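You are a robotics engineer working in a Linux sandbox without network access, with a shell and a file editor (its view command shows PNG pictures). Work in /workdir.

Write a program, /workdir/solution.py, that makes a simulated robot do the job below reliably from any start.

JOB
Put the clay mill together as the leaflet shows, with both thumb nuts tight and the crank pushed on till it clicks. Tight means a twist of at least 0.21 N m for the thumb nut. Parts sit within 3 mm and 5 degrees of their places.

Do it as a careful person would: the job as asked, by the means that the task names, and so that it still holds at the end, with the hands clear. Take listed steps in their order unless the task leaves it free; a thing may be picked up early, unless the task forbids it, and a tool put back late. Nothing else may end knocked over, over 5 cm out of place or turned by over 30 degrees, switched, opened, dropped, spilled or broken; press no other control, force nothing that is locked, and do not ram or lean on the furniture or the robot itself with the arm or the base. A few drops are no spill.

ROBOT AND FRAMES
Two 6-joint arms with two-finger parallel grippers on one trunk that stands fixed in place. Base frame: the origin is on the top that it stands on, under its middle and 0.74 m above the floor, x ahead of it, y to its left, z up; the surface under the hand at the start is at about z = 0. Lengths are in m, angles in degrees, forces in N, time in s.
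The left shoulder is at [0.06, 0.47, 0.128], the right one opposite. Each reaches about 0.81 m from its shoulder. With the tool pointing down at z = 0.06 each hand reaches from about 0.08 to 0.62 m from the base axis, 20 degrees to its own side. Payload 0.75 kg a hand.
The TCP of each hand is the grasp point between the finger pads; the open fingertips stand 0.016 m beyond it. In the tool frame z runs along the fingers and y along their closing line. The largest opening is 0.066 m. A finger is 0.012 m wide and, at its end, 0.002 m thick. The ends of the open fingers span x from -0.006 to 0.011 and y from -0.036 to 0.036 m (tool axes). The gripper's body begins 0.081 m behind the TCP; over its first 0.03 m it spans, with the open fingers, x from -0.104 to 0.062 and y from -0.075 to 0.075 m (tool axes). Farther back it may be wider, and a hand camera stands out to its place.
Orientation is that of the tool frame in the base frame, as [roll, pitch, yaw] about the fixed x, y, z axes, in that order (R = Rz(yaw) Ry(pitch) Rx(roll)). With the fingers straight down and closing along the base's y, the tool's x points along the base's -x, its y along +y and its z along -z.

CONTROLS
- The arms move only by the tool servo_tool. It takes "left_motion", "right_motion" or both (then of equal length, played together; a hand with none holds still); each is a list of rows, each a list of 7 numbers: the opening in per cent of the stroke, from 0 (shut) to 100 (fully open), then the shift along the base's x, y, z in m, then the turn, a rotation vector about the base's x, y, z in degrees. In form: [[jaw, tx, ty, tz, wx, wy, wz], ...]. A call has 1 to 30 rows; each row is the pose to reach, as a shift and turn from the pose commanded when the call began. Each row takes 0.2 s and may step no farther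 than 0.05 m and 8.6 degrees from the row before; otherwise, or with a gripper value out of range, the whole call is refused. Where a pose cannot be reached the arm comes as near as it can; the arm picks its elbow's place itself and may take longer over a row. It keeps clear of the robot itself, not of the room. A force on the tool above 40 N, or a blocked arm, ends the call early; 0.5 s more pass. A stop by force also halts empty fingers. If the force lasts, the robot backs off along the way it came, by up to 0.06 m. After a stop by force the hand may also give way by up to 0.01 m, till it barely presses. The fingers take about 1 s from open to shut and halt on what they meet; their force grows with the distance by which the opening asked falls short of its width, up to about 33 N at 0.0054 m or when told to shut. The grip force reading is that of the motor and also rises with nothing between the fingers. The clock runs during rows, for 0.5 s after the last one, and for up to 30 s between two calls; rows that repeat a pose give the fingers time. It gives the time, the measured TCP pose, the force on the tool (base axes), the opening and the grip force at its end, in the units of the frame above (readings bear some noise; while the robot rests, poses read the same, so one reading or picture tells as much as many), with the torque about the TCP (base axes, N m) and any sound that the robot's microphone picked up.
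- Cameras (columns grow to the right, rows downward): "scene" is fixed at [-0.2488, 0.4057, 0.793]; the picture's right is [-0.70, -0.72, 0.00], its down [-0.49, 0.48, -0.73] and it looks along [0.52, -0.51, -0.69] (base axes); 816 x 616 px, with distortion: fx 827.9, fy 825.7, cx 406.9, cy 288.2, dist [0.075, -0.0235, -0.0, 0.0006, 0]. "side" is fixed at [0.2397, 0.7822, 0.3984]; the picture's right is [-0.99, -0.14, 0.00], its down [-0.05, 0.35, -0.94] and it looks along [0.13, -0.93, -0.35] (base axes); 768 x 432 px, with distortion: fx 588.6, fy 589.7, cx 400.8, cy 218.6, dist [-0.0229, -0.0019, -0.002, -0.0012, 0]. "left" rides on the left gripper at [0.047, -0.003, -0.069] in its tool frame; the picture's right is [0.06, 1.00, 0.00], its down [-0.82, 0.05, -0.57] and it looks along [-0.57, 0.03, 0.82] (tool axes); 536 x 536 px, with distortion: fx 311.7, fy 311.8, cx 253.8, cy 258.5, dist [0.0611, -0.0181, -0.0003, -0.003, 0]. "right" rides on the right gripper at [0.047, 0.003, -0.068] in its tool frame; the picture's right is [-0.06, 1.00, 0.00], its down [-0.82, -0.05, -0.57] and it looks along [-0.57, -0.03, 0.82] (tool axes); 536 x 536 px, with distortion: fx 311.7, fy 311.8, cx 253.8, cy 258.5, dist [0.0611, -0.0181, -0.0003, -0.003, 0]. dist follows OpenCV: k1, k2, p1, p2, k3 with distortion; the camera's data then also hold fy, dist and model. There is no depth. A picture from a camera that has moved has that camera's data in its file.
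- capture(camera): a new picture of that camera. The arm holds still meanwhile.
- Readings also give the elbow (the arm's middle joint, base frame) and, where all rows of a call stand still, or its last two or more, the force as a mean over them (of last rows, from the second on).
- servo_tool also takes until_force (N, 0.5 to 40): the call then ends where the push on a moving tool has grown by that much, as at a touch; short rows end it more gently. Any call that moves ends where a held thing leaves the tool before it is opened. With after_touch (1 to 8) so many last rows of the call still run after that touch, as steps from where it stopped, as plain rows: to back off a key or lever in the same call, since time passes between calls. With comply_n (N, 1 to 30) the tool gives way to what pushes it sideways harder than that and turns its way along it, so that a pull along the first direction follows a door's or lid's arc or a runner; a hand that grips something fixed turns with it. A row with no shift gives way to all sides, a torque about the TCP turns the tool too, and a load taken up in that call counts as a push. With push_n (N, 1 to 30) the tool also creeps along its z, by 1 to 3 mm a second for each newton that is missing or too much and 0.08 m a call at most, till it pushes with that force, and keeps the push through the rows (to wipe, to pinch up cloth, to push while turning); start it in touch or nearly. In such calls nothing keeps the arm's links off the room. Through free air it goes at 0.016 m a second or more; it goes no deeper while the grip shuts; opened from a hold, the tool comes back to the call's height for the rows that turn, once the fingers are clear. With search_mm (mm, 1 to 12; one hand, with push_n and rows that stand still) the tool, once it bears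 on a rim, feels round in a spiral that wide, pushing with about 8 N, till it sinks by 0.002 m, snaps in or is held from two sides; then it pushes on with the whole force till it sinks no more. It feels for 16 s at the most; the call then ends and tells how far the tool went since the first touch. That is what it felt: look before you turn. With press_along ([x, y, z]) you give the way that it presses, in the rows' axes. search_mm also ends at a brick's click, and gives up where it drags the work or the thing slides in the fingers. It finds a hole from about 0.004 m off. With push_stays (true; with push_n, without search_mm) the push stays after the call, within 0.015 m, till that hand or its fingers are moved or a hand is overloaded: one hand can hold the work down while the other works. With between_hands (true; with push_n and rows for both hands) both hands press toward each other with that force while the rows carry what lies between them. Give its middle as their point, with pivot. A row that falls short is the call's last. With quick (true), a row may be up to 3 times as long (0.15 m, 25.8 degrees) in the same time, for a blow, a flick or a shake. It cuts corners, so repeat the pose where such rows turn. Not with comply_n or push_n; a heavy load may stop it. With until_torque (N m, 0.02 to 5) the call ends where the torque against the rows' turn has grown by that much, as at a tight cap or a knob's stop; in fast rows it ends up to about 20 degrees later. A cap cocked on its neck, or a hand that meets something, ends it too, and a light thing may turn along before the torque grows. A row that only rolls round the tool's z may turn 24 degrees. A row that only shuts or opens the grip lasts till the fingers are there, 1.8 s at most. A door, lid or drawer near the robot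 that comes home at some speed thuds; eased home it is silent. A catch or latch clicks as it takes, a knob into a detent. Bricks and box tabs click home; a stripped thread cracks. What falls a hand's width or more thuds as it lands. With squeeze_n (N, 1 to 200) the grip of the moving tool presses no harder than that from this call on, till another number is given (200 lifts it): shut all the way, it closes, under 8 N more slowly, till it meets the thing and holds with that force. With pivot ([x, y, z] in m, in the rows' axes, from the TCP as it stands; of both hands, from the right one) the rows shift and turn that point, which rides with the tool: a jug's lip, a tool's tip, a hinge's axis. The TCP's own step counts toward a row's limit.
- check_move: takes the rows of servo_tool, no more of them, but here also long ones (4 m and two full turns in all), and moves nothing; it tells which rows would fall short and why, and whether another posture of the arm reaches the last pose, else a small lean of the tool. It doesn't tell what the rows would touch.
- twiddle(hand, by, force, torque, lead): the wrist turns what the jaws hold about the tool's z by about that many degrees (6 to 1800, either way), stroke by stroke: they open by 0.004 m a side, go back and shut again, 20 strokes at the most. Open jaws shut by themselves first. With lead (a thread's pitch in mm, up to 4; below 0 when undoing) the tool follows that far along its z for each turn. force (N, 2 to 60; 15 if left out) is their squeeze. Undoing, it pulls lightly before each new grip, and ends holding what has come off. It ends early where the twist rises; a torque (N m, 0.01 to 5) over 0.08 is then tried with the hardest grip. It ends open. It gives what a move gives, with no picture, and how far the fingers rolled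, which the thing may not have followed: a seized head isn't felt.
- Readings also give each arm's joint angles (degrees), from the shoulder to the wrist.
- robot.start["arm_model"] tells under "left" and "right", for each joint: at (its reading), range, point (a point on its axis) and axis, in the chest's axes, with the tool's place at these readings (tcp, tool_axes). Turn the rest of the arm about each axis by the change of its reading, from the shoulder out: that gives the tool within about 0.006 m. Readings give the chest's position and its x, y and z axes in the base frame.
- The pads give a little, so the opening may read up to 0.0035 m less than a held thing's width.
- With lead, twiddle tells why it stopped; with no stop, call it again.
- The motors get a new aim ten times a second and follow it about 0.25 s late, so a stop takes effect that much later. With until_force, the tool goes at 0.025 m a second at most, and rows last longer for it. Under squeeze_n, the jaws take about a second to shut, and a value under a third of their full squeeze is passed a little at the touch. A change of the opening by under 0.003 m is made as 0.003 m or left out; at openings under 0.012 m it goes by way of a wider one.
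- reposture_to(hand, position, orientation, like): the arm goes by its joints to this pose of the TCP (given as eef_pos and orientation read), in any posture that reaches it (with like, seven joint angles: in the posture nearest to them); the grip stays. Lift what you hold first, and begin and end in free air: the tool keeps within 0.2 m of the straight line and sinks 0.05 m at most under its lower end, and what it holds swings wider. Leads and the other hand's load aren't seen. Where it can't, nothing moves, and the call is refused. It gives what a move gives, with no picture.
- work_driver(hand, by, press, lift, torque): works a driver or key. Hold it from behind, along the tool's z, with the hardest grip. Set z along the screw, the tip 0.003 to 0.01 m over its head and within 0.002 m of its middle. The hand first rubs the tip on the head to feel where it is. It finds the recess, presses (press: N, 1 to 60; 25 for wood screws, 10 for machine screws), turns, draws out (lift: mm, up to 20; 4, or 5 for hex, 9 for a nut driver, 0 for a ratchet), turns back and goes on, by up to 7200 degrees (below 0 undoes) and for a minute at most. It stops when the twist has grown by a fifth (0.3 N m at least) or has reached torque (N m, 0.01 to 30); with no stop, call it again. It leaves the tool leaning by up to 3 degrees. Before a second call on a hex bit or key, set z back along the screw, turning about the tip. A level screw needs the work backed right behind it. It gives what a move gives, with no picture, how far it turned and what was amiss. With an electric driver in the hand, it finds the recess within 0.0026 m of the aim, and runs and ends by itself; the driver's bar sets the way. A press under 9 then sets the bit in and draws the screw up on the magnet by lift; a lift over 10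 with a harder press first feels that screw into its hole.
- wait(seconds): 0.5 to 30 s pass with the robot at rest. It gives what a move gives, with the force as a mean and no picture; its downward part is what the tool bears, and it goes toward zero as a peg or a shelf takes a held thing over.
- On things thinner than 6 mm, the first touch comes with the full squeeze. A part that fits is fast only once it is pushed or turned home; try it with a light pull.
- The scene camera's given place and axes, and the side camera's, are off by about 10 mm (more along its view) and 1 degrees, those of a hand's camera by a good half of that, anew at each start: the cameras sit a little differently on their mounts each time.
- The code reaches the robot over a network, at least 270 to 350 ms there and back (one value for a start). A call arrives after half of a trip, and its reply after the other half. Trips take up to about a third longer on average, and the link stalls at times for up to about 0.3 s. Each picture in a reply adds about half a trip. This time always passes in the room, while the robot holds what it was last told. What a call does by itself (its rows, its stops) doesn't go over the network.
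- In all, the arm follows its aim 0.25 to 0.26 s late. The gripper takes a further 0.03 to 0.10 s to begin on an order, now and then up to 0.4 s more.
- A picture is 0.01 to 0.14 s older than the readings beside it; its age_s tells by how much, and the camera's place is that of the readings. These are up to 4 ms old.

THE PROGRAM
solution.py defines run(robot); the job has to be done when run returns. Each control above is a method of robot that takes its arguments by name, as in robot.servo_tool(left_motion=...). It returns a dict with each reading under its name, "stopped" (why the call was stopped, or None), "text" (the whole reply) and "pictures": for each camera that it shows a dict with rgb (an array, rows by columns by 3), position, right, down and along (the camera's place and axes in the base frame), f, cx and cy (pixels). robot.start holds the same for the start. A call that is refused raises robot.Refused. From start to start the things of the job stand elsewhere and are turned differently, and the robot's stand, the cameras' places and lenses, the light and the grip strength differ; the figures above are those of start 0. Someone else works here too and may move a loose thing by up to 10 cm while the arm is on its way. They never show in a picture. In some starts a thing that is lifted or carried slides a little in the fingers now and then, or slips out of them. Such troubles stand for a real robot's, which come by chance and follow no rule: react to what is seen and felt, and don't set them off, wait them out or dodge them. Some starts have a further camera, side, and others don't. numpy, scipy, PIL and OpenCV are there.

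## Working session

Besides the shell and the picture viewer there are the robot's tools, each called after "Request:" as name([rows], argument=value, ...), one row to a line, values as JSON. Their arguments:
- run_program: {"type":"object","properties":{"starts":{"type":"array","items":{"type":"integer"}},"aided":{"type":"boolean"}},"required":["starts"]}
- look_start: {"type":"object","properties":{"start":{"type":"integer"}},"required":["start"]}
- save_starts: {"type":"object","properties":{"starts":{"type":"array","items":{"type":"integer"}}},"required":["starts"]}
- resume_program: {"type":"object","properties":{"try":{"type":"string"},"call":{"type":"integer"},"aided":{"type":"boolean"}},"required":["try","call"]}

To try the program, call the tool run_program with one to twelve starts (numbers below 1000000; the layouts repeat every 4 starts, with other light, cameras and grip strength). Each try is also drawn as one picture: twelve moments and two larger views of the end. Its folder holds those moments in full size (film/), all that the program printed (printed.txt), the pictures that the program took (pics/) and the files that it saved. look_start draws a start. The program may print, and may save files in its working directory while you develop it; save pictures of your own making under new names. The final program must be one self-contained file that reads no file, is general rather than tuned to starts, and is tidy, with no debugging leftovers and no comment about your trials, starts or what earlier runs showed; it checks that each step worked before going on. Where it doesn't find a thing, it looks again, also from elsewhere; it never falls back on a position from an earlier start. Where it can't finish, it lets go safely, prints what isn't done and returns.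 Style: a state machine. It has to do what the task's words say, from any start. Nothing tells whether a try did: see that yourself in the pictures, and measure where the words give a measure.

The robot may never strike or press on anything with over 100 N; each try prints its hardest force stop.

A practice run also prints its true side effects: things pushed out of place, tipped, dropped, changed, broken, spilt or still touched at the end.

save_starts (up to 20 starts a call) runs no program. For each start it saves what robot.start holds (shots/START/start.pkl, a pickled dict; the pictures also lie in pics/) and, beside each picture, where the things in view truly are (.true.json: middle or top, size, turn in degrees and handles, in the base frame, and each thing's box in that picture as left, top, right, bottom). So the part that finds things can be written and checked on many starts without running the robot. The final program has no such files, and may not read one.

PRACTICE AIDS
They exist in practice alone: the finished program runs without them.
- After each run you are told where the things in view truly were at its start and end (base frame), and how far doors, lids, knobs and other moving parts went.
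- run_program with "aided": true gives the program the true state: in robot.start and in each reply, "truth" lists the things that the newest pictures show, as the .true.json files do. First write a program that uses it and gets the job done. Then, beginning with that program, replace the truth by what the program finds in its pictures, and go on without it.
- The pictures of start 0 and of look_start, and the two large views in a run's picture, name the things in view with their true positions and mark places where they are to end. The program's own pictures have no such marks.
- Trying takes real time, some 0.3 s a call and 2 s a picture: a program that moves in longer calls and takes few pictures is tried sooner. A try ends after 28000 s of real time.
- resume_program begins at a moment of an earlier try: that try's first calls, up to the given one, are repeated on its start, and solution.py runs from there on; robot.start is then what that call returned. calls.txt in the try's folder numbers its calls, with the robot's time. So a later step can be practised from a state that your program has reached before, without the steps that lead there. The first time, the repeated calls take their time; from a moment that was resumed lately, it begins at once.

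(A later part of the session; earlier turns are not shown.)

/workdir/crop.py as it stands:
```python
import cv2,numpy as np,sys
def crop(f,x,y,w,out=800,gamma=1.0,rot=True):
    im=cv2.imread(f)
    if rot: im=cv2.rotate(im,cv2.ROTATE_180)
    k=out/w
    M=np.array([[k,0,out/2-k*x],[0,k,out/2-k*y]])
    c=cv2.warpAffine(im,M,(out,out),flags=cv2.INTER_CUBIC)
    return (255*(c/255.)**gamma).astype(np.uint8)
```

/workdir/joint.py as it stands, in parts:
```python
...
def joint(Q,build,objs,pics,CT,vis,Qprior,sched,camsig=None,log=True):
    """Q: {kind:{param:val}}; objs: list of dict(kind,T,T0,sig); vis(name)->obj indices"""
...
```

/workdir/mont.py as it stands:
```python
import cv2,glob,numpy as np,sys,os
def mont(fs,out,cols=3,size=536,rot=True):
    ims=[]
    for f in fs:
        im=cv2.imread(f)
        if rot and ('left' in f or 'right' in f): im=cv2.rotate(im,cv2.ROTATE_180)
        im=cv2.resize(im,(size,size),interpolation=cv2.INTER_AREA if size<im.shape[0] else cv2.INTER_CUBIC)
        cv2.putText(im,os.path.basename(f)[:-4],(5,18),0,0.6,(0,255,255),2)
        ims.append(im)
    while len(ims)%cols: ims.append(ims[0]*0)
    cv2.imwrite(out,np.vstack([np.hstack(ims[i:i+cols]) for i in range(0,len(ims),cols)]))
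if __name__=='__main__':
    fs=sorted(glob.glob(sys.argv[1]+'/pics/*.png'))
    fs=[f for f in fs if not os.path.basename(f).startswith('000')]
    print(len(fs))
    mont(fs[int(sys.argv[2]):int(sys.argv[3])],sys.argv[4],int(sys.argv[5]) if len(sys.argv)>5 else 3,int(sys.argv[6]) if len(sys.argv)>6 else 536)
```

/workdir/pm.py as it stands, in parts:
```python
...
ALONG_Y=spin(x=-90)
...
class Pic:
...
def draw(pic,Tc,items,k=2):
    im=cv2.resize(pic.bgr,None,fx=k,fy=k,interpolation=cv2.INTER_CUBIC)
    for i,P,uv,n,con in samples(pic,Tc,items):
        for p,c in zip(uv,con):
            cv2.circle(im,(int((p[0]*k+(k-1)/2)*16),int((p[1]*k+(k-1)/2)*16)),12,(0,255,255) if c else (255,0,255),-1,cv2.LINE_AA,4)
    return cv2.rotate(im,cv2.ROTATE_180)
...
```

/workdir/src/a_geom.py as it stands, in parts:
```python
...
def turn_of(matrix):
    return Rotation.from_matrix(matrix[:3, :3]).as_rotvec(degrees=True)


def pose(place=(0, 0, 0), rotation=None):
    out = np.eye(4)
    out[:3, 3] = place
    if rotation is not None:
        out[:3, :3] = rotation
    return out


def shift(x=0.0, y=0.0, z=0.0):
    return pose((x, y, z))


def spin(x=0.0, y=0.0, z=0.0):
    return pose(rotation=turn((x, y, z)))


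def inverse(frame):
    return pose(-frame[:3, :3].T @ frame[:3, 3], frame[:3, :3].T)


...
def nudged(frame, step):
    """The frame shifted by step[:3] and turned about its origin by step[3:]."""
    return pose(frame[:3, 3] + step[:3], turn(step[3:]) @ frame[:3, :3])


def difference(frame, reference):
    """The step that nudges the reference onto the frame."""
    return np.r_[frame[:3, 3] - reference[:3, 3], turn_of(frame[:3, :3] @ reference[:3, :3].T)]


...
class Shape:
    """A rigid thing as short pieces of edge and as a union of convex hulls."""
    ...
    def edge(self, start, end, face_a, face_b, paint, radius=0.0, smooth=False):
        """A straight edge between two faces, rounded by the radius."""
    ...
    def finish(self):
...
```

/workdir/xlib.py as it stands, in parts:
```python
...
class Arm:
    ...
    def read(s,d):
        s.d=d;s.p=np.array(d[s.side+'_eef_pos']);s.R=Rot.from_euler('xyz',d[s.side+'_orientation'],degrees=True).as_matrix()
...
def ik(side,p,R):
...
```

View /workdir/v/a.png

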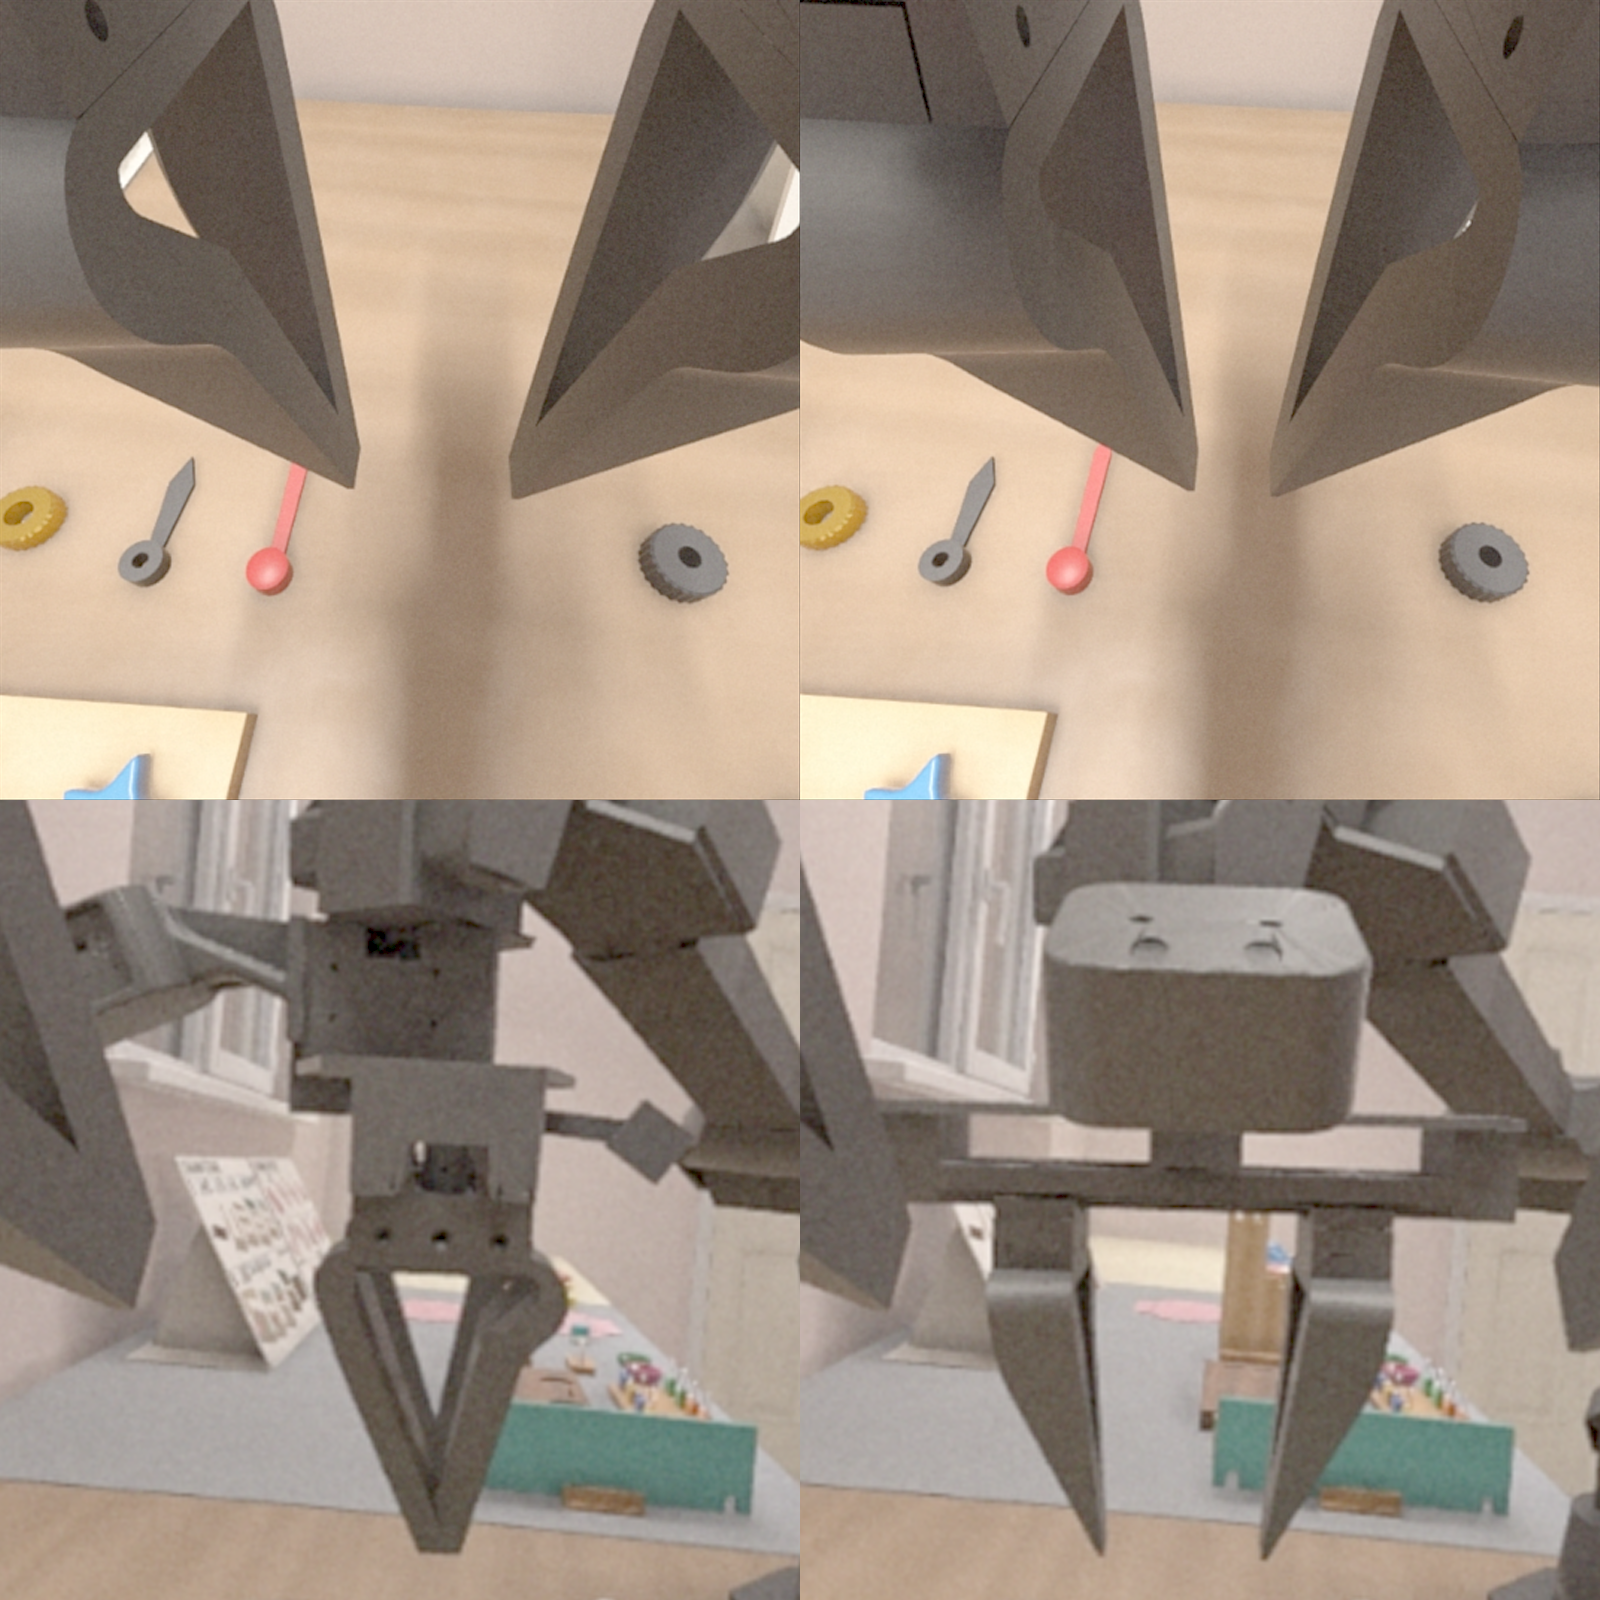

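```bash
cd /workdir && export OPENBLAS_NUM_THREADS=1 && cat meas6.py | head -40; python3 -c "
import pickle
d=pickle.load(open('m6.pkl','rb'));print(type(d),len(d));print(d[0]);print(list(d[1]) if isinstance(d[1],dict) else d[1][0]); print(list(d[2]) if isinstance(d[2],dict) else d[2][0])
"; cat runs/004_start1/pics/031_right.json; cat ex2.py
```

```text
from joint import *
Q4,CT4,objs4=pickle.load(open('m4.pkl','rb'))
Q,CT,objs=pickle.load(open('m5.pkl','rb'))
Q['frame']=Q4['frame']
build=dict(frame=frame_shape,brass=lambda q:bearing_shape(q,'brass'),middle=lambda q:bearing_shape(q,'white'),top=lambda q:bearing_shape(q,'orange'),bar=bar_shape,nut=nut_shape)
def vis(n): return [i for i in range(len(objs)) if i!=(2 if int(n[:3])<58 else 1)]
pics={n:Pic('runs/004_start1/pics/'+n) for n in CT}
Pic.dark=0.25
L=[n for n in CT if 'left' in n and int(n[:3])<100]
objs[0]['T']=shift(280,-9,0)
for n in pics:
    if n not in L: CT[n]=objs[0]['T']@inverse(objs4[0]['T'])@CT4[n]
pr={(k,p):(0,0) for k in Q for p in Q[k]}
joint(Q,build,objs,pics,CT,vis,pr,[(6,4)]*5+[(4,2)]*3,log=False)
pr={('frame','tr'):(1,0),('frame','pr'):(1,0),('frame','tz'):(1,0),('brass','rb'):(0,0),('top','rt'):(0,0)}
joint(Q,build,objs,pics,CT,vis,pr,[(4,2)]*5+[(3,1.2)]*8)
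for o in objs[:1]: print(o['kind'],o['T'][:3,3],yaw_of(o['T']))
for n in pics: print(n,difference(CT[n],pics[n].T), (inverse(pics[n].T)@CT[n])[:3,3], turn_of(inverse(pics[n].T)@CT[n]))
S={k:build[k](Q[k]) for k in Q}
pickle.dump((Q,CT,objs),open('m6.pkl','wb'))
ims=[draw(pics[n],CT[n],[(S[objs[i]['kind']],objs[i]['T']) for i in vis(n)]) for n in ('060_left','070_left')]
cv2.imwrite('v/a.png',np.hstack(ims))
<class 'tuple'> 3
{'frame': {'px0': np.float64(-64.36269951467645), 'px1': np.float64(64.71341646217408), 'py': np.float64(94.86417243070112), 'pz': np.float64(11.495589218149705), 'pr': 2.5, 'sx0': np.float64(-51.87825936045241), 'sx1': np.float64(52.116449306421025), 'sy': np.float64(81.99001611853045), 'sr': np.float64(4.465423952729986), 'sz': np.float64(14.039507025653446), 'tx': np.float64(21.970329862647716), 'ty': np.float64(82.16639167135618), 'tw': np.float64(8.879104319402936), 'td': np.float64(7.805280750899831), 'tz': np.float64(142.34060635907366), 'sill': np.float64(49.43673936511428), 'tr': 1.0, 'stud': np.float64(163.42388378321186), 'pin': np.float64(152.97359731099363), 'pinr': np.float64(3.890686299334739), 'gx': np.float64(-47.010075811697675), 'gy': np.float64(42.05107428037734), 'gr': np.float64(8.742632778686302), 'gz': np.float64(83.7182139672085), 'gpz': np.float64(92.48038734981334), 'gpr': np.float64(2.961436338740892)}, 'brass': {'L': np.float64(17.794756689632145), 'W': np.float64(13.372402696350832), 'H': np.float64(21.38355406763641), 'web': np.float64(12.492776512770972), 'slot': np.float64(8.613275423929181), 'rt': np.float64(5.511330303429173), 'rb': 0.0}, 'middle': {'L': np.float64(17.88291325282053), 'W': np.float64(13.470033951813955), 'H': np.float64(37.403275642577654), 'web': np.float64(12.597632478037625), 'slot': np.float64(8.447505497302602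), 'rt': np.float64(5.3592937149766255), 'rb': np.float64(5.122394948495059)}, 'top': {'L': np.float64(17.789055515846233), 'W': np.float64(13.518990426317766), 'H': np.float64(31.426169693633828), 'web': np.float64(12.690703105236585), 'slot': np.float64(8.472861595562701), 'rt': 0.0, 'rb': np.float64(5.169348172783706)}, 'bar': {'L': np.float64(34.07623880987758), 'W': np.float64(11.032707377646075), 'H': np.float64(11.454674810805988), 'h': np.float64(21.981668916590237), 'r': np.float64(4.1587153135773685)}, 'nut': {'R': np.float64(13.955202301791546), 'H': np.float64(12.610524913338546), 'r': np.float64(4.2287248021482)}}
['017_right', '022_right', '014_right', '005_right', '007_right', '120_left', '019_right', '117_left', '055_left', '060_left', '065_left', '070_left', '075_left', '080_left', '085_left', '090_left', '095_left', '099_left', '122_left']
{'kind': 'frame', 'T': array([[ 9.99998265e-01,  1.86296204e-03,  6.41166175e-07,
         2.79715184e+02],
       [-1.86296204e-03,  9.99998265e-01,  5.39575850e-07,
        -1.01205575e+01],
       [-6.40159853e-07, -5.40769382e-07,  1.00000000e+00,
        -8.14773013e-02],
       [ 0.00000000e+00,  0.00000000e+00,  0.00000000e+00,
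         1.00000000e+00]]), 'T0': array([[  1.,   0.,   0., 268.],
       [  0.,   1.,   0.,  -3.],
       [  0.,   0.,   1.,   0.],
       [  0.,   0.,   0.,   1.]]), 'sig': [99, 99, 99, 0.001, 0.001, 9]}
{"position": [0.1084, -0.4078, 0.1726], "right": [0.0582, 0.9983, 0.0089], "down": [0.8131, -0.0526, 0.5799], "along": [0.5793, -0.0266, -0.8146], "f": 311.7, "cx": 253.8, "cy": 258.5, "fy": 311.8, "dist": [0.0611, -0.0181, -0.0003, -0.003, 0], "model": "radial", "age_s": 0.112}def run(robot):
    L=Arm(robot,'left');Rr=Arm(robot,'right')
    def view(A,tg,yaw,pitch,dist,via=0.0):
        R=rz(yaw)@ry(-pitch)@DOWN
        p=tcp_for(tg,R,dist)
        if not ok(A.side,p,R): print('skip',tg,yaw,pitch,dist,ik(A.side,p,R)); return
        if via:
            q=A.cp.copy();q[2]=max(via,q[2]);A.go(q,A.cR)
            q=p.copy();q[2]=max(via,q[2]);A.go(q,R)
        print('VIEW',tg,yaw,pitch,dist)
        A.look(tg,R,dist,hold=2)
    L.go([0.30,0.35,0.25],DOWN)
    F=np.array([0.266,-0.003,0])
    Rr.go([0.3,-0.25,0.27],DOWN)
    for yaw,pitch,tg,dist in [(0,0,(0.03,0,0.08),0.27),(0,0,(0.05,0,0.07),0.22),(0,0,(0.05,-0.075,0.1),0.16),(0,-15,(0.03,-0.075,0.1),0.15),(45,0,(0.03,0,0.08),0.24),(90,0,(0,0.03,0.08),0.24),(90,0,(0,0.1,0.1),0.16),(90,25,(0,0.05,0.1),0.26),(135,0,(0,0.0,0.08),0.24),(170,0,(-0.03,0,0.08),0.24)]:
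        view(Rr,F+tg,yaw,pitch,dist)
    Rr.go([0.3,-0.2,0.25],rz(80)@DOWN)
    # rollers, crank, guide
    view(Rr,(0.2,-0.41,0.03),0,0,0.16,0.15)
    view(Rr,(0.18,-0.41,0.03),70,15,0.13)
    view(Rr,(0.27,-0.31,0.03),0,0,0.24)
    view(Rr,(0.47,-0.34,0.0),0,0,0.17)
    view(Rr,(0.447,-0.32,0.0),80,0,0.18)
    view(Rr,(0.45,-0.13,0.0),0,0,0.14,0.15)
    view(Rr,(0.44,-0.11,0.0),80,0,0.14)
    Rr.go([0.3,-0.3,0.25],DOWN)
    for tg in [(0.279,0.148,0.011),(0.296,0.226,0.019),(0.286,0.373,0.016),(0.379,0.242,0.006),(0.345,0.298,0.007)]:
        for yaw,pitch in [(0,0),(-70,15)]:
            view(L,np.array(tg)+rz(yaw)@[0.015,0,0],yaw,pitch,0.145,0.1)
    view(L,(0.42,-0.11,0.01),-85,25,0.3,0.15)
    view(L,(0.42,-0.11,0.01),-85,45,0.2,0.15)
    view(L,(0.42,-0.11,0.01),-85,55,0.17,0.15)
    L.go([0.4,0.2,0.25],rz(-60)@DOWN)
    view(L,F+(0,0.03,0.1),-90,25,0.2)
    view(L,F+(0,0.03,0.1),-60,25,0.2)
    view(L,F+(0,0.05,0.1),-45,0,0.18)
    L.go([0.3,0.3,0.25],DOWN)
```

```bash
cd /workdir && export OPENBLAS_NUM_THREADS=1 && cat > cal1.py <<'E'
from pm import *
import pickle,xlib
np.set_printoptions(precision=2,suppress=True,linewidth=200)
Q,CT,objs=pickle.load(open('m6.pkl','rb'))
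st=pickle.load(open('shots/1/start.pkl','rb'))
def tool(d,s): return pose(np.array(d[s+'_eef_pos'])*1000,Rotation.from_euler('xyz',d[s+'_orientation'],degrees=True).as_matrix())
def campose(c): return pose(np.array(c['position'])*1000,Rotation.from_matrix(np.array([c['right'],c['down'],c['along']]).T).as_matrix())
def chain(s,q):
    T=shift(60,470 if s=='left' else -470,128);out=[]
    for k,(pre,ax) in enumerate([((0,0,0),2),((0,0,0),1),((59.4,0,300),1),((0,0,300),2),((0,0,0),1),((0,0,0),2)]):
        T=T@shift(*pre);out.append((T[:3,3],T[:3,ax]));T=T@spin(*(np.eye(3)[ax]*q[k]))
    return T@shift(z=199.7),out
for s in ('left','right'):
    M=inverse(tool(st,s))@campose(st['pictures'][s]);print(M)
    ns=[n for n in CT if s in n];data=[]
    for n in ns:
        T=Pic('runs/004_start1/pics/'+n).T@inverse(M);q=xlib.ik(s,T[:3,3]/1000,T[:3,:3]);F,ax=chain(s,q)
        pts=[(ax[1][0]+ax[2][0])/2,(ax[2][0]+ax[3][0])/2,ax[3][0]+60*T[:3,2]];ms=[0.8,0.7,0.8]
        tq=[sum(m*np.cross(p-ax[j][0],[0,0,-9.8])@ax[j][1]/1000 for p,m in list(zip(pts,ms))[max(0,min(2,j-1)):]) for j in range(6)]
        data.append((q,np.array(tq),T))
    for flex in (0,1):
        def res(x):
            r=[]
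            for n,(q,tq,T) in zip(ns,data):
                C=shift(*x[18:21])@chain(s,q+x[:6]+flex*x[12:18]*tq)[0]@inverse(chain(s,q)[0])@T@M@nudged(np.eye(4),x[6:12])
                r+=list(difference(CT[n],C)*[1,1,1,4,4,4])
            return np.r_[r,x[:6]/3,x[6:9]/5,x[9:12]/0.6,x[12:18]/0.5,x[18:21]/[5,5,1]]
        x=least_squares(res,np.zeros(21)).x
        print(s,flex,x);print(res(x)[:-21].reshape(-1,6)/[1,1,1,4,4,4])
E
python3 cal1.py
```

```text
[[  0.06  -0.82  -0.57  46.4 ]
 [  1.     0.05   0.03  -3.  ]
 [  0.    -0.57   0.82 -69.03]
 [  0.     0.     0.     1.  ]]
left 0 [ 0.19  0.41 -0.49 -0.56  0.77 -0.39  2.96 -0.3  -5.48  0.2  -0.11 -0.14  0.   -0.   -0.   -0.    0.   -0.    0.27  1.21  0.04]
[[-0.4   0.43 -0.23  0.12 -0.05 -0.12]
 [-0.08 -0.06 -0.11  0.13 -0.05 -0.07]
 [-0.17 -0.1  -0.31  0.07 -0.08  0.02]
 [ 0.43  0.19 -0.19  0.07 -0.03 -0.05]
 [-0.11  0.   -0.3  -0.03 -0.12  0.09]
 [ 0.25 -0.05 -0.45 -0.03 -0.08  0.05]
 [ 0.14  0.09  0.78 -0.09  0.17  0.05]
 [-0.12 -0.32 -0.15 -0.07 -0.08  0.01]
 [-0.18  0.06  0.04 -0.15 -0.17  0.18]
 [ 0.19  0.06  0.56 -0.02  0.1   0.04]
 [ 0.33 -0.    0.26 -0.09  0.07  0.03]
 [-0.21 -0.1   0.27 -0.02 -0.07 -0.03]
 [-0.06 -0.15 -0.13  0.07 -0.01 -0.1 ]]
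left 1 [ 0.24  0.43 -0.89 -0.56  0.79 -0.35  2.96 -0.33 -5.39  0.2  -0.12 -0.14  0.   -0.    0.13  0.02  0.07  0.   -0.02  1.06  0.06]
[[-0.36  0.32  0.02  0.06 -0.06 -0.12]
 [ 0.03 -0.16  0.1   0.09 -0.08 -0.06]
 [-0.19 -0.12 -0.29  0.07 -0.07  0.01]
 [ 0.38  0.32 -0.26  0.08 -0.02 -0.04]
 [-0.12  0.04 -0.33 -0.02 -0.11  0.08]
 [ 0.23  0.04 -0.52 -0.02 -0.07  0.05]
 [ 0.19  0.12  0.74 -0.08  0.18  0.04]
 [-0.09 -0.3  -0.25 -0.06 -0.06  0.01]
 [-0.19  0.01  0.   -0.13 -0.15  0.17]
 [ 0.15  0.06  0.47 -0.01  0.12  0.05]
 [ 0.31  0.    0.19 -0.07  0.09  0.02]
 [-0.27 -0.07  0.15 -0.01 -0.04 -0.03]
 [-0.07 -0.23  0.05  0.04 -0.03 -0.1 ]]
[[ -0.06  -0.82  -0.57  46.91]
 [  1.    -0.05  -0.04   3.16]
 [  0.    -0.57   0.82 -68.52]
 [  0.     0.     0.     1.  ]]
right 0 [-0.57  0.29  0.01  0.07  3.04 -2.48 -1.56 -1.93 -2.3  -0.24  0.04 -0.07  0.    0.   -0.   -0.    0.    0.    5.8   0.71 -0.05]
[[-0.33  0.1   0.13  0.   -0.03  0.02]
 [-0.09 -0.07  0.66 -0.01 -0.13  0.08]
 [ 0.45 -0.29 -0.44  0.07  0.04  0.03]
 [-0.3   0.57  0.04 -0.17 -0.02 -0.13]
 [ 0.13 -0.22 -0.02  0.01  0.03 -0.03]
 [ 0.38 -0.06 -0.42  0.16  0.18  0.1 ]]
right 1 [-0.62  0.67 -0.06  0.07  3.04 -2.54 -1.57 -1.66 -2.58 -0.25  0.03 -0.08  0.   -0.04 -0.02 -0.08 -0.01  0.    5.08  0.38 -0.02]
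[[-0.33  0.03  0.16 -0.   -0.03  0.02]
 [-0.04  0.07  0.59 -0.04 -0.13  0.08]
 [ 0.43 -0.42 -0.38  0.09  0.04  0.03]
 [-0.25  0.57 -0.04 -0.17 -0.01 -0.13]
 [ 0.14 -0.15 -0.15 -0.    0.05 -0.03]
 [ 0.26 -0.08 -0.21  0.19  0.15  0.11]]
```

```bash
cd /workdir && export OPENBLAS_NUM_THREADS=1 && python3 -c "
from mont import *
r='runs/004_start1/pics/'
mont([r+x+'.png' for x in ['031_right','035_right','038_right','040_right','046_right','048_right']],'v/a.png')
"; ls runs/004_start1/pics | grep png | tr '\n' ' '
```

```text
000_left.png 000_right.png 000_scene.png 000_side.png 005_right.png 007_right.png 009_right.png 012_right.png 014_right.png 017_right.png 019_right.png 022_right.png 024_right.png 031_right.png 033_right.png 035_right.png 038_right.png 040_right.png 046_right.png 048_right.png 055_left.png 060_left.png 065_left.png 070_left.png 075_left.png 080_left.png 085_left.png 090_left.png 095_left.png 099_left.png 104_left.png 109_left.png 114_left.png 117_left.png 120_left.png 122_left.png 
```

View /workdir/v/a.png

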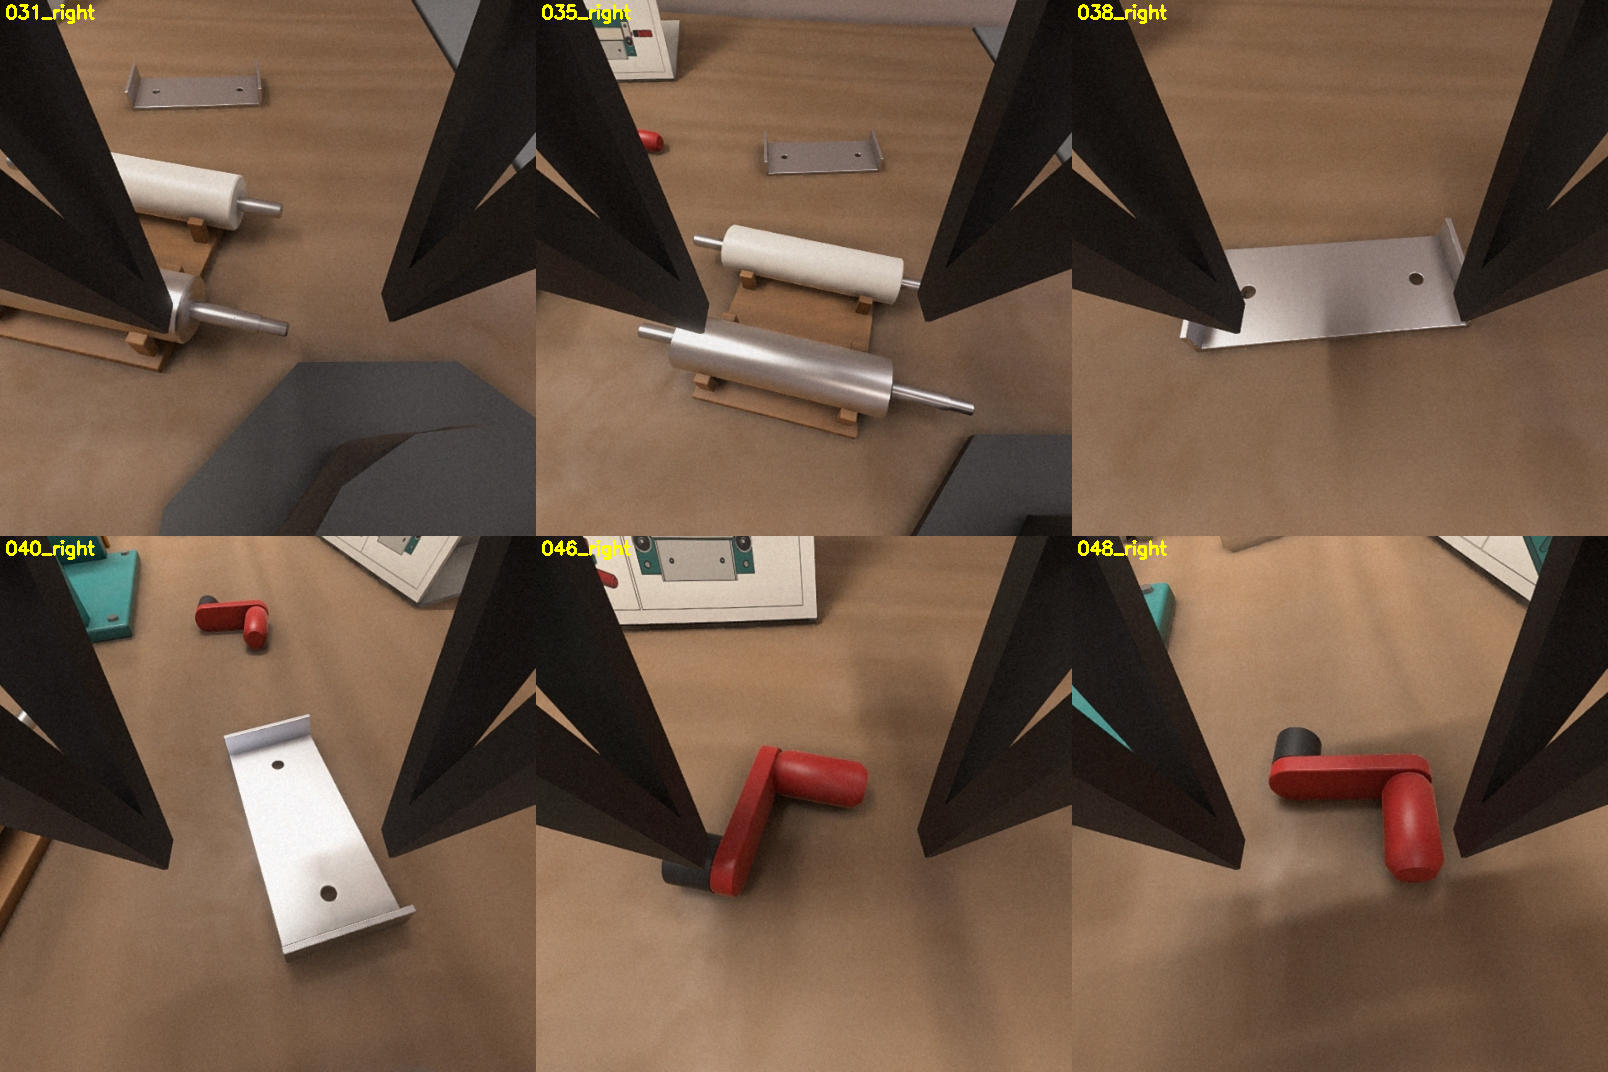

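```bash
cd /workdir && export OPENBLAS_NUM_THREADS=1 && cat > meas8.py <<'E'
from joint import *
import xlib
exec(open('cal1.py').read().split("for s in ('left','right')")[0].split("import pickle,xlib")[1])
X={'left':np.array([0.19,0.41,-0.49,-0.56,0.77,-0.39,2.96,-0.3,-5.48,0.2,-0.11,-0.14,0.27,1.21,0.04]),'right':np.array([-0.57,0.29,0.01,0.07,3.04,-2.48,-1.56,-1.93,-2.3,-0.24,0.04,-0.07,5.8,0.71,-0.05])}
def calcam(pic,s):
    x=X[s];M=inverse(tool(st,s))@campose(st['pictures'][s]);T=pic.T@inverse(M);q=xlib.ik(s,T[:3,3]/1000,T[:3,:3])
    return shift(*x[12:15])@shift(z=0.6)@chain(s,q+x[:6])[0]@inverse(chain(s,q)[0])@T@M@nudged(np.eye(4),x[6:12])
def roller(q,paint):
    g=type('o',(),q);s=Shape()
    s.rod(ALONG_Y,g.R,-g.B,g.B,paint,rounding=g.rr)
    s.rod(ALONG_Y,g.r,g.B,g.e1,'steel',(False,True),0.5)
    s.rod(ALONG_Y,g.r,-g.e0,-g.B,'steel',(True,False),0.5)
    if 'tip' in q: s.rod(ALONG_Y,g.rt,-g.tip,-g.e0,'steel',(True,False),0.5)
    return s.finish()
def guide(q):
    g=type('o',(),q);s=Shape()
    s.box((g.x0,-g.L+g.t2,0),(g.x1,g.L-g.t2,g.t),None)
    for x,k in ((g.x0,-1),(g.x1,1)):
        s.edge((x,-g.L+g.t2,g.t),(x,g.L-g.t2,g.t),(0,0,1),(k,0,0),'steel')
        s.edge((x,-g.L+g.t2,0),(x,g.L-g.t2,0),(0,0,-1),(k,0,0),'steel')
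    for k in (1,-1):
        s.box((g.x0,k*(g.L-g.t2),0),(g.x1,k*g.L,g.H),'steel')
        s.arc(shift(0,k*g.h,g.t),g.r,'steel',1,hollow=True)
    return s.finish()
def crank(q):
    g=type('o',(),q);s=Shape()
    s.rod(ALONG_Y,g.R,-g.hub,0,'black',(False,True),0.5)
    s.arc(ALONG_Y,g.r,'black',1,hollow=True)
    y0,y1=-g.hub-g.t,-g.hub
    s.rod(shift(g.a)@ALONG_Y,g.hr,-g.end,y0,'red',(True,False),g.hb)
    s.box((0,y0,-g.w),(g.a,y1,g.w),None)
    for x,span in ((0,(90,270)),(g.a,(-90,90))):
        s.rod(shift(x)@ALONG_Y,g.w,y0,y1,'red',(False,False),1.0)
        for y,c in ((y0,-1),(y1,1)): s.arc(shift(x,y)@ALONG_Y,g.w,'red',c,span,rounding=1.0)
    for y,c in ((y0,-1),(y1,1)):
        for k in (1,-1): s.edge((0,y,k*g.w),(g.a,y,k*g.w),(0,c,0),(0,0,k),'red',1.0)
    return s.finish()
build=dict(drive=lambda q:roller(q,'steel'),top=lambda q:roller(q,'white'),guide=guide,crank=crank)
Q=dict(drive=dict(R=18.01,B=66.1,rr=1.01,r=5,e1=97.1,e0=103.1,tip=119.1,rt=4),top=dict(R=18.01,B=66.1,rr=1.51,r=5,e1=97.1,e0=97.1),guide=dict(x0=-27.1,x1=27.1,L=63.1,t2=3,t=3.1,H=18.1,h=42,r=3.4),crank=dict(R=10,hub=18.1,r=4.2,t=8.1,a=46.1,hr=9,end=62.1,hb=3.01,w=10))
def ob(k,T,sig=[9,9,0.3,.3,.3,3]): return dict(kind=k,T=T,T0=T.copy(),sig=sig)
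objs=[ob('drive',shift(199,-317,26)@spin(z=-14)@shift(y=11)),ob('top',shift(281,-327,26)@spin(z=-14)),ob('guide',shift(447,-340,0)@spin(z=5)),ob('crank',shift(436,-129,10)@spin(z=-12)@shift(-23,31))]
V={'031_right':[0,1,2],'033_right':[0,1],'035_right':[0,1,2],'038_right':[2],'040_right':[2,3],'046_right':[3],'048_right':[3],'104_left':[3],'109_left':[3],'114_left':[3]}
pics={n:Pic('runs/004_start1/pics/'+n) for n in V}
CT={n:calcam(pics[n],n[4:]) for n in V}
cs={n:(CT[n].copy(),[.7,.7,.7,.15,.15,.15]) for n in V}
if __name__=='__main__':
    Pic.dark=0.2
    pr={(k,p):(0,0) for k in Q for p in Q[k]}
    joint(Q,build,objs,pics,CT,V.get,pr,[(10,8)]*5+[(5,3)]*3,cs)
    pr={('drive','rr'):(0,0),('top','rr'):(0,0)}
    joint(Q,build,objs,pics,CT,V.get,pr,[(6,4)]*5+[(3,1.5)]*8,cs)
    for o in objs: print(o['kind'],o['T'][:3,3],turn_of(o['T']))
    S={k:build[k](Q[k]) for k in Q}
    ims=[draw(pics[n],CT[n],[(S[objs[i]['kind']],objs[i]['T']) for i in V[n]])[200:950,100:1000] for n in ('035_right','040_right','048_right','114_left')]
    cv2.imwrite('v/a.png',np.vstack([np.hstack(ims[:2]),np.hstack(ims[2:])]))
    pickle.dump((Q,CT,objs),open('m8.pkl','wb'))
E
python3 meas8.py
```

```text
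{'031_right': 0.73, '033_right': 0.83, '035_right': 0.55, '038_right': 0.84, '040_right': 0.34, '046_right': 0.72, '048_right': 0.8, '104_left': 0.48, '109_left': 0.57, '114_left': 0.47}
drive {'R': 18.01, 'B': 66.1, 'rr': 1.01, 'r': 5.0, 'e1': 97.1, 'e0': 103.1, 'tip': 119.1, 'rt': 4.0}
top {'R': 18.01, 'B': 66.1, 'rr': 1.51, 'r': 5.0, 'e1': 97.1, 'e0': 97.1}
guide {'x0': -27.1, 'x1': 27.1, 'L': 63.1, 't2': 3.0, 't': 3.1, 'H': 18.1, 'h': 42.0, 'r': 3.4}
crank {'R': 10.0, 'hub': 18.1, 'r': 4.2, 't': 8.1, 'a': 46.1, 'hr': 9.0, 'end': 62.1, 'hb': 3.01, 'w': 10.0}
{'031_right': 0.33, '033_right': 0.43, '035_right': 0.19, '038_right': 0.24, '040_right': 0.17, '046_right': 0.24, '048_right': 0.25, '104_left': 0.19, '109_left': 0.28, '114_left': 0.23}
drive {'R': 17.93, 'B': 66.88, 'rr': 1.01, 'r': 4.74, 'e1': 96.05, 'e0': 103.86, 'tip': 118.38, 'rt': 3.37}
top {'R': 18.28, 'B': 67.23, 'rr': 1.51, 'r': 2.83, 'e1': 107.22, 'e0': 97.05}
guide {'x0': -26.69, 'x1': 27.13, 'L': 61.59, 't2': -0.09, 't': 2.72, 'H': 17.32, 'h': 42.95, 'r': 3.64}
crank {'R': 9.95, 'hub': 16.19, 'r': 3.7, 't': 8.04, 'a': 46.09, 'hr': 9.72, 'end': 62.61, 'hb': 5.59, 'w': 9.79}
drive [ 199.54 -306.31   25.85] [  0.31  -0.06 -13.89]
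top [ 277.8  -326.26   26.05] [  0.05  -0.05 -13.84]
guide [ 445.35 -341.27   -0.11] [ 0.28 -0.44  4.7 ]
crank [418.04 -95.39   9.66] [ -0.33   0.2  -12.18]
```

View /workdir/v/a.png

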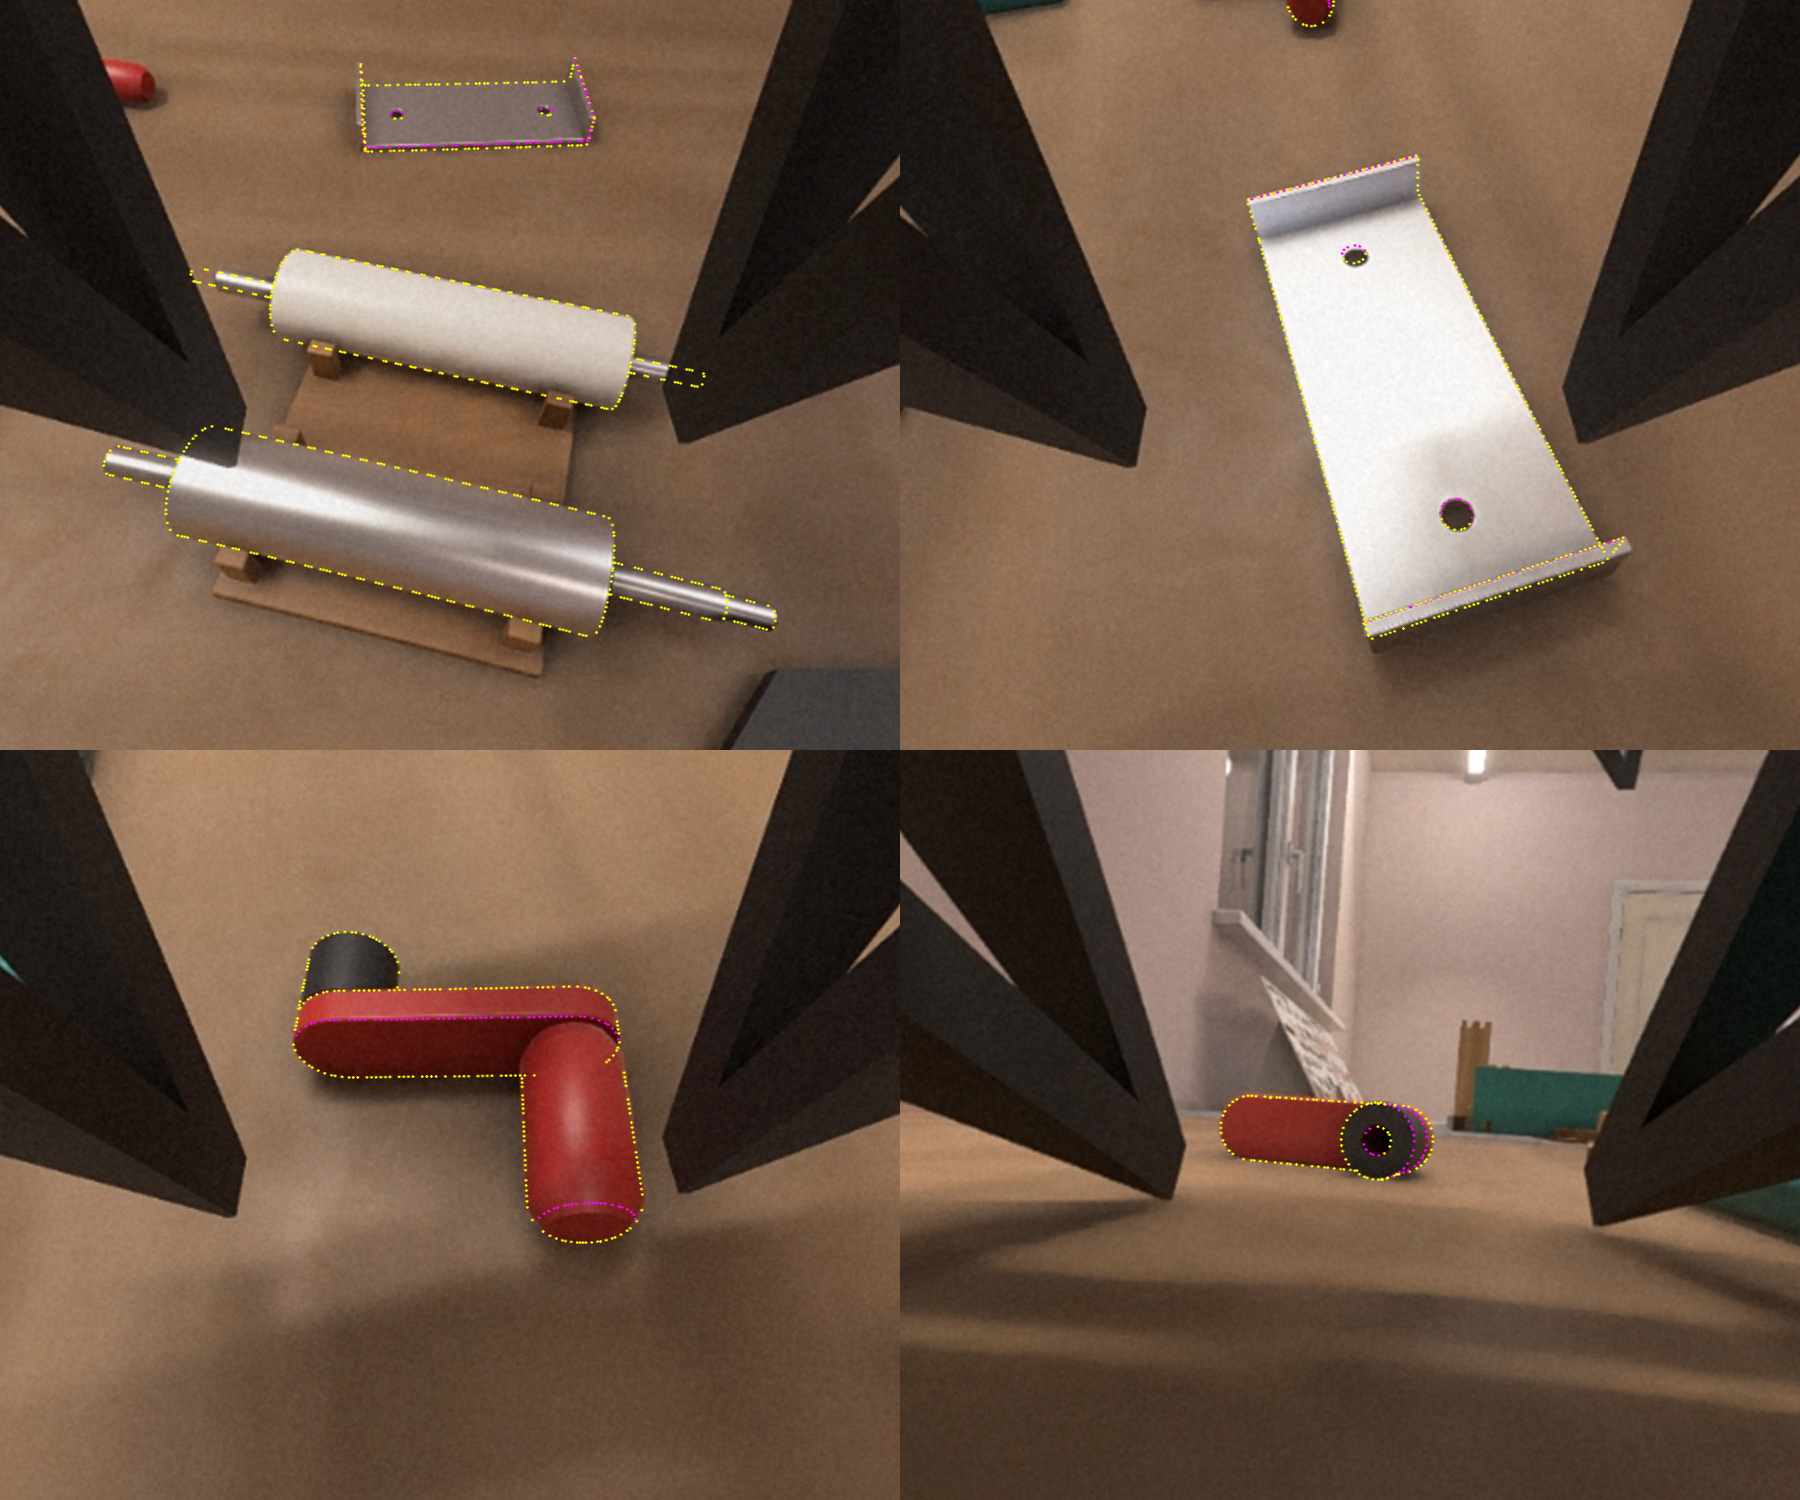

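```bash
cd /workdir && export OPENBLAS_NUM_THREADS=1 && python3 -c "
from crop import *
r='runs/004_start1/pics/'
a=crop(r+'031_right.png',255,322,100,500,0.7)
b=crop(r+'114_left.png',288,270,70,500,0.4)
c=crop(r+'040_right.png',345,395,160,500,0.8)
d=crop(r+'033_right.png',268,268,536,500,0.7)
e=crop(r+'038_right.png',350,275,130,500,0.8)
f=crop(r+'109_left.png',285,270,110,500,0.4)
cv2.imwrite('v/a.png',np.vstack([np.hstack([a,b,c]),np.hstack([d,e,f])]))
"
```

```text
(no output)
```

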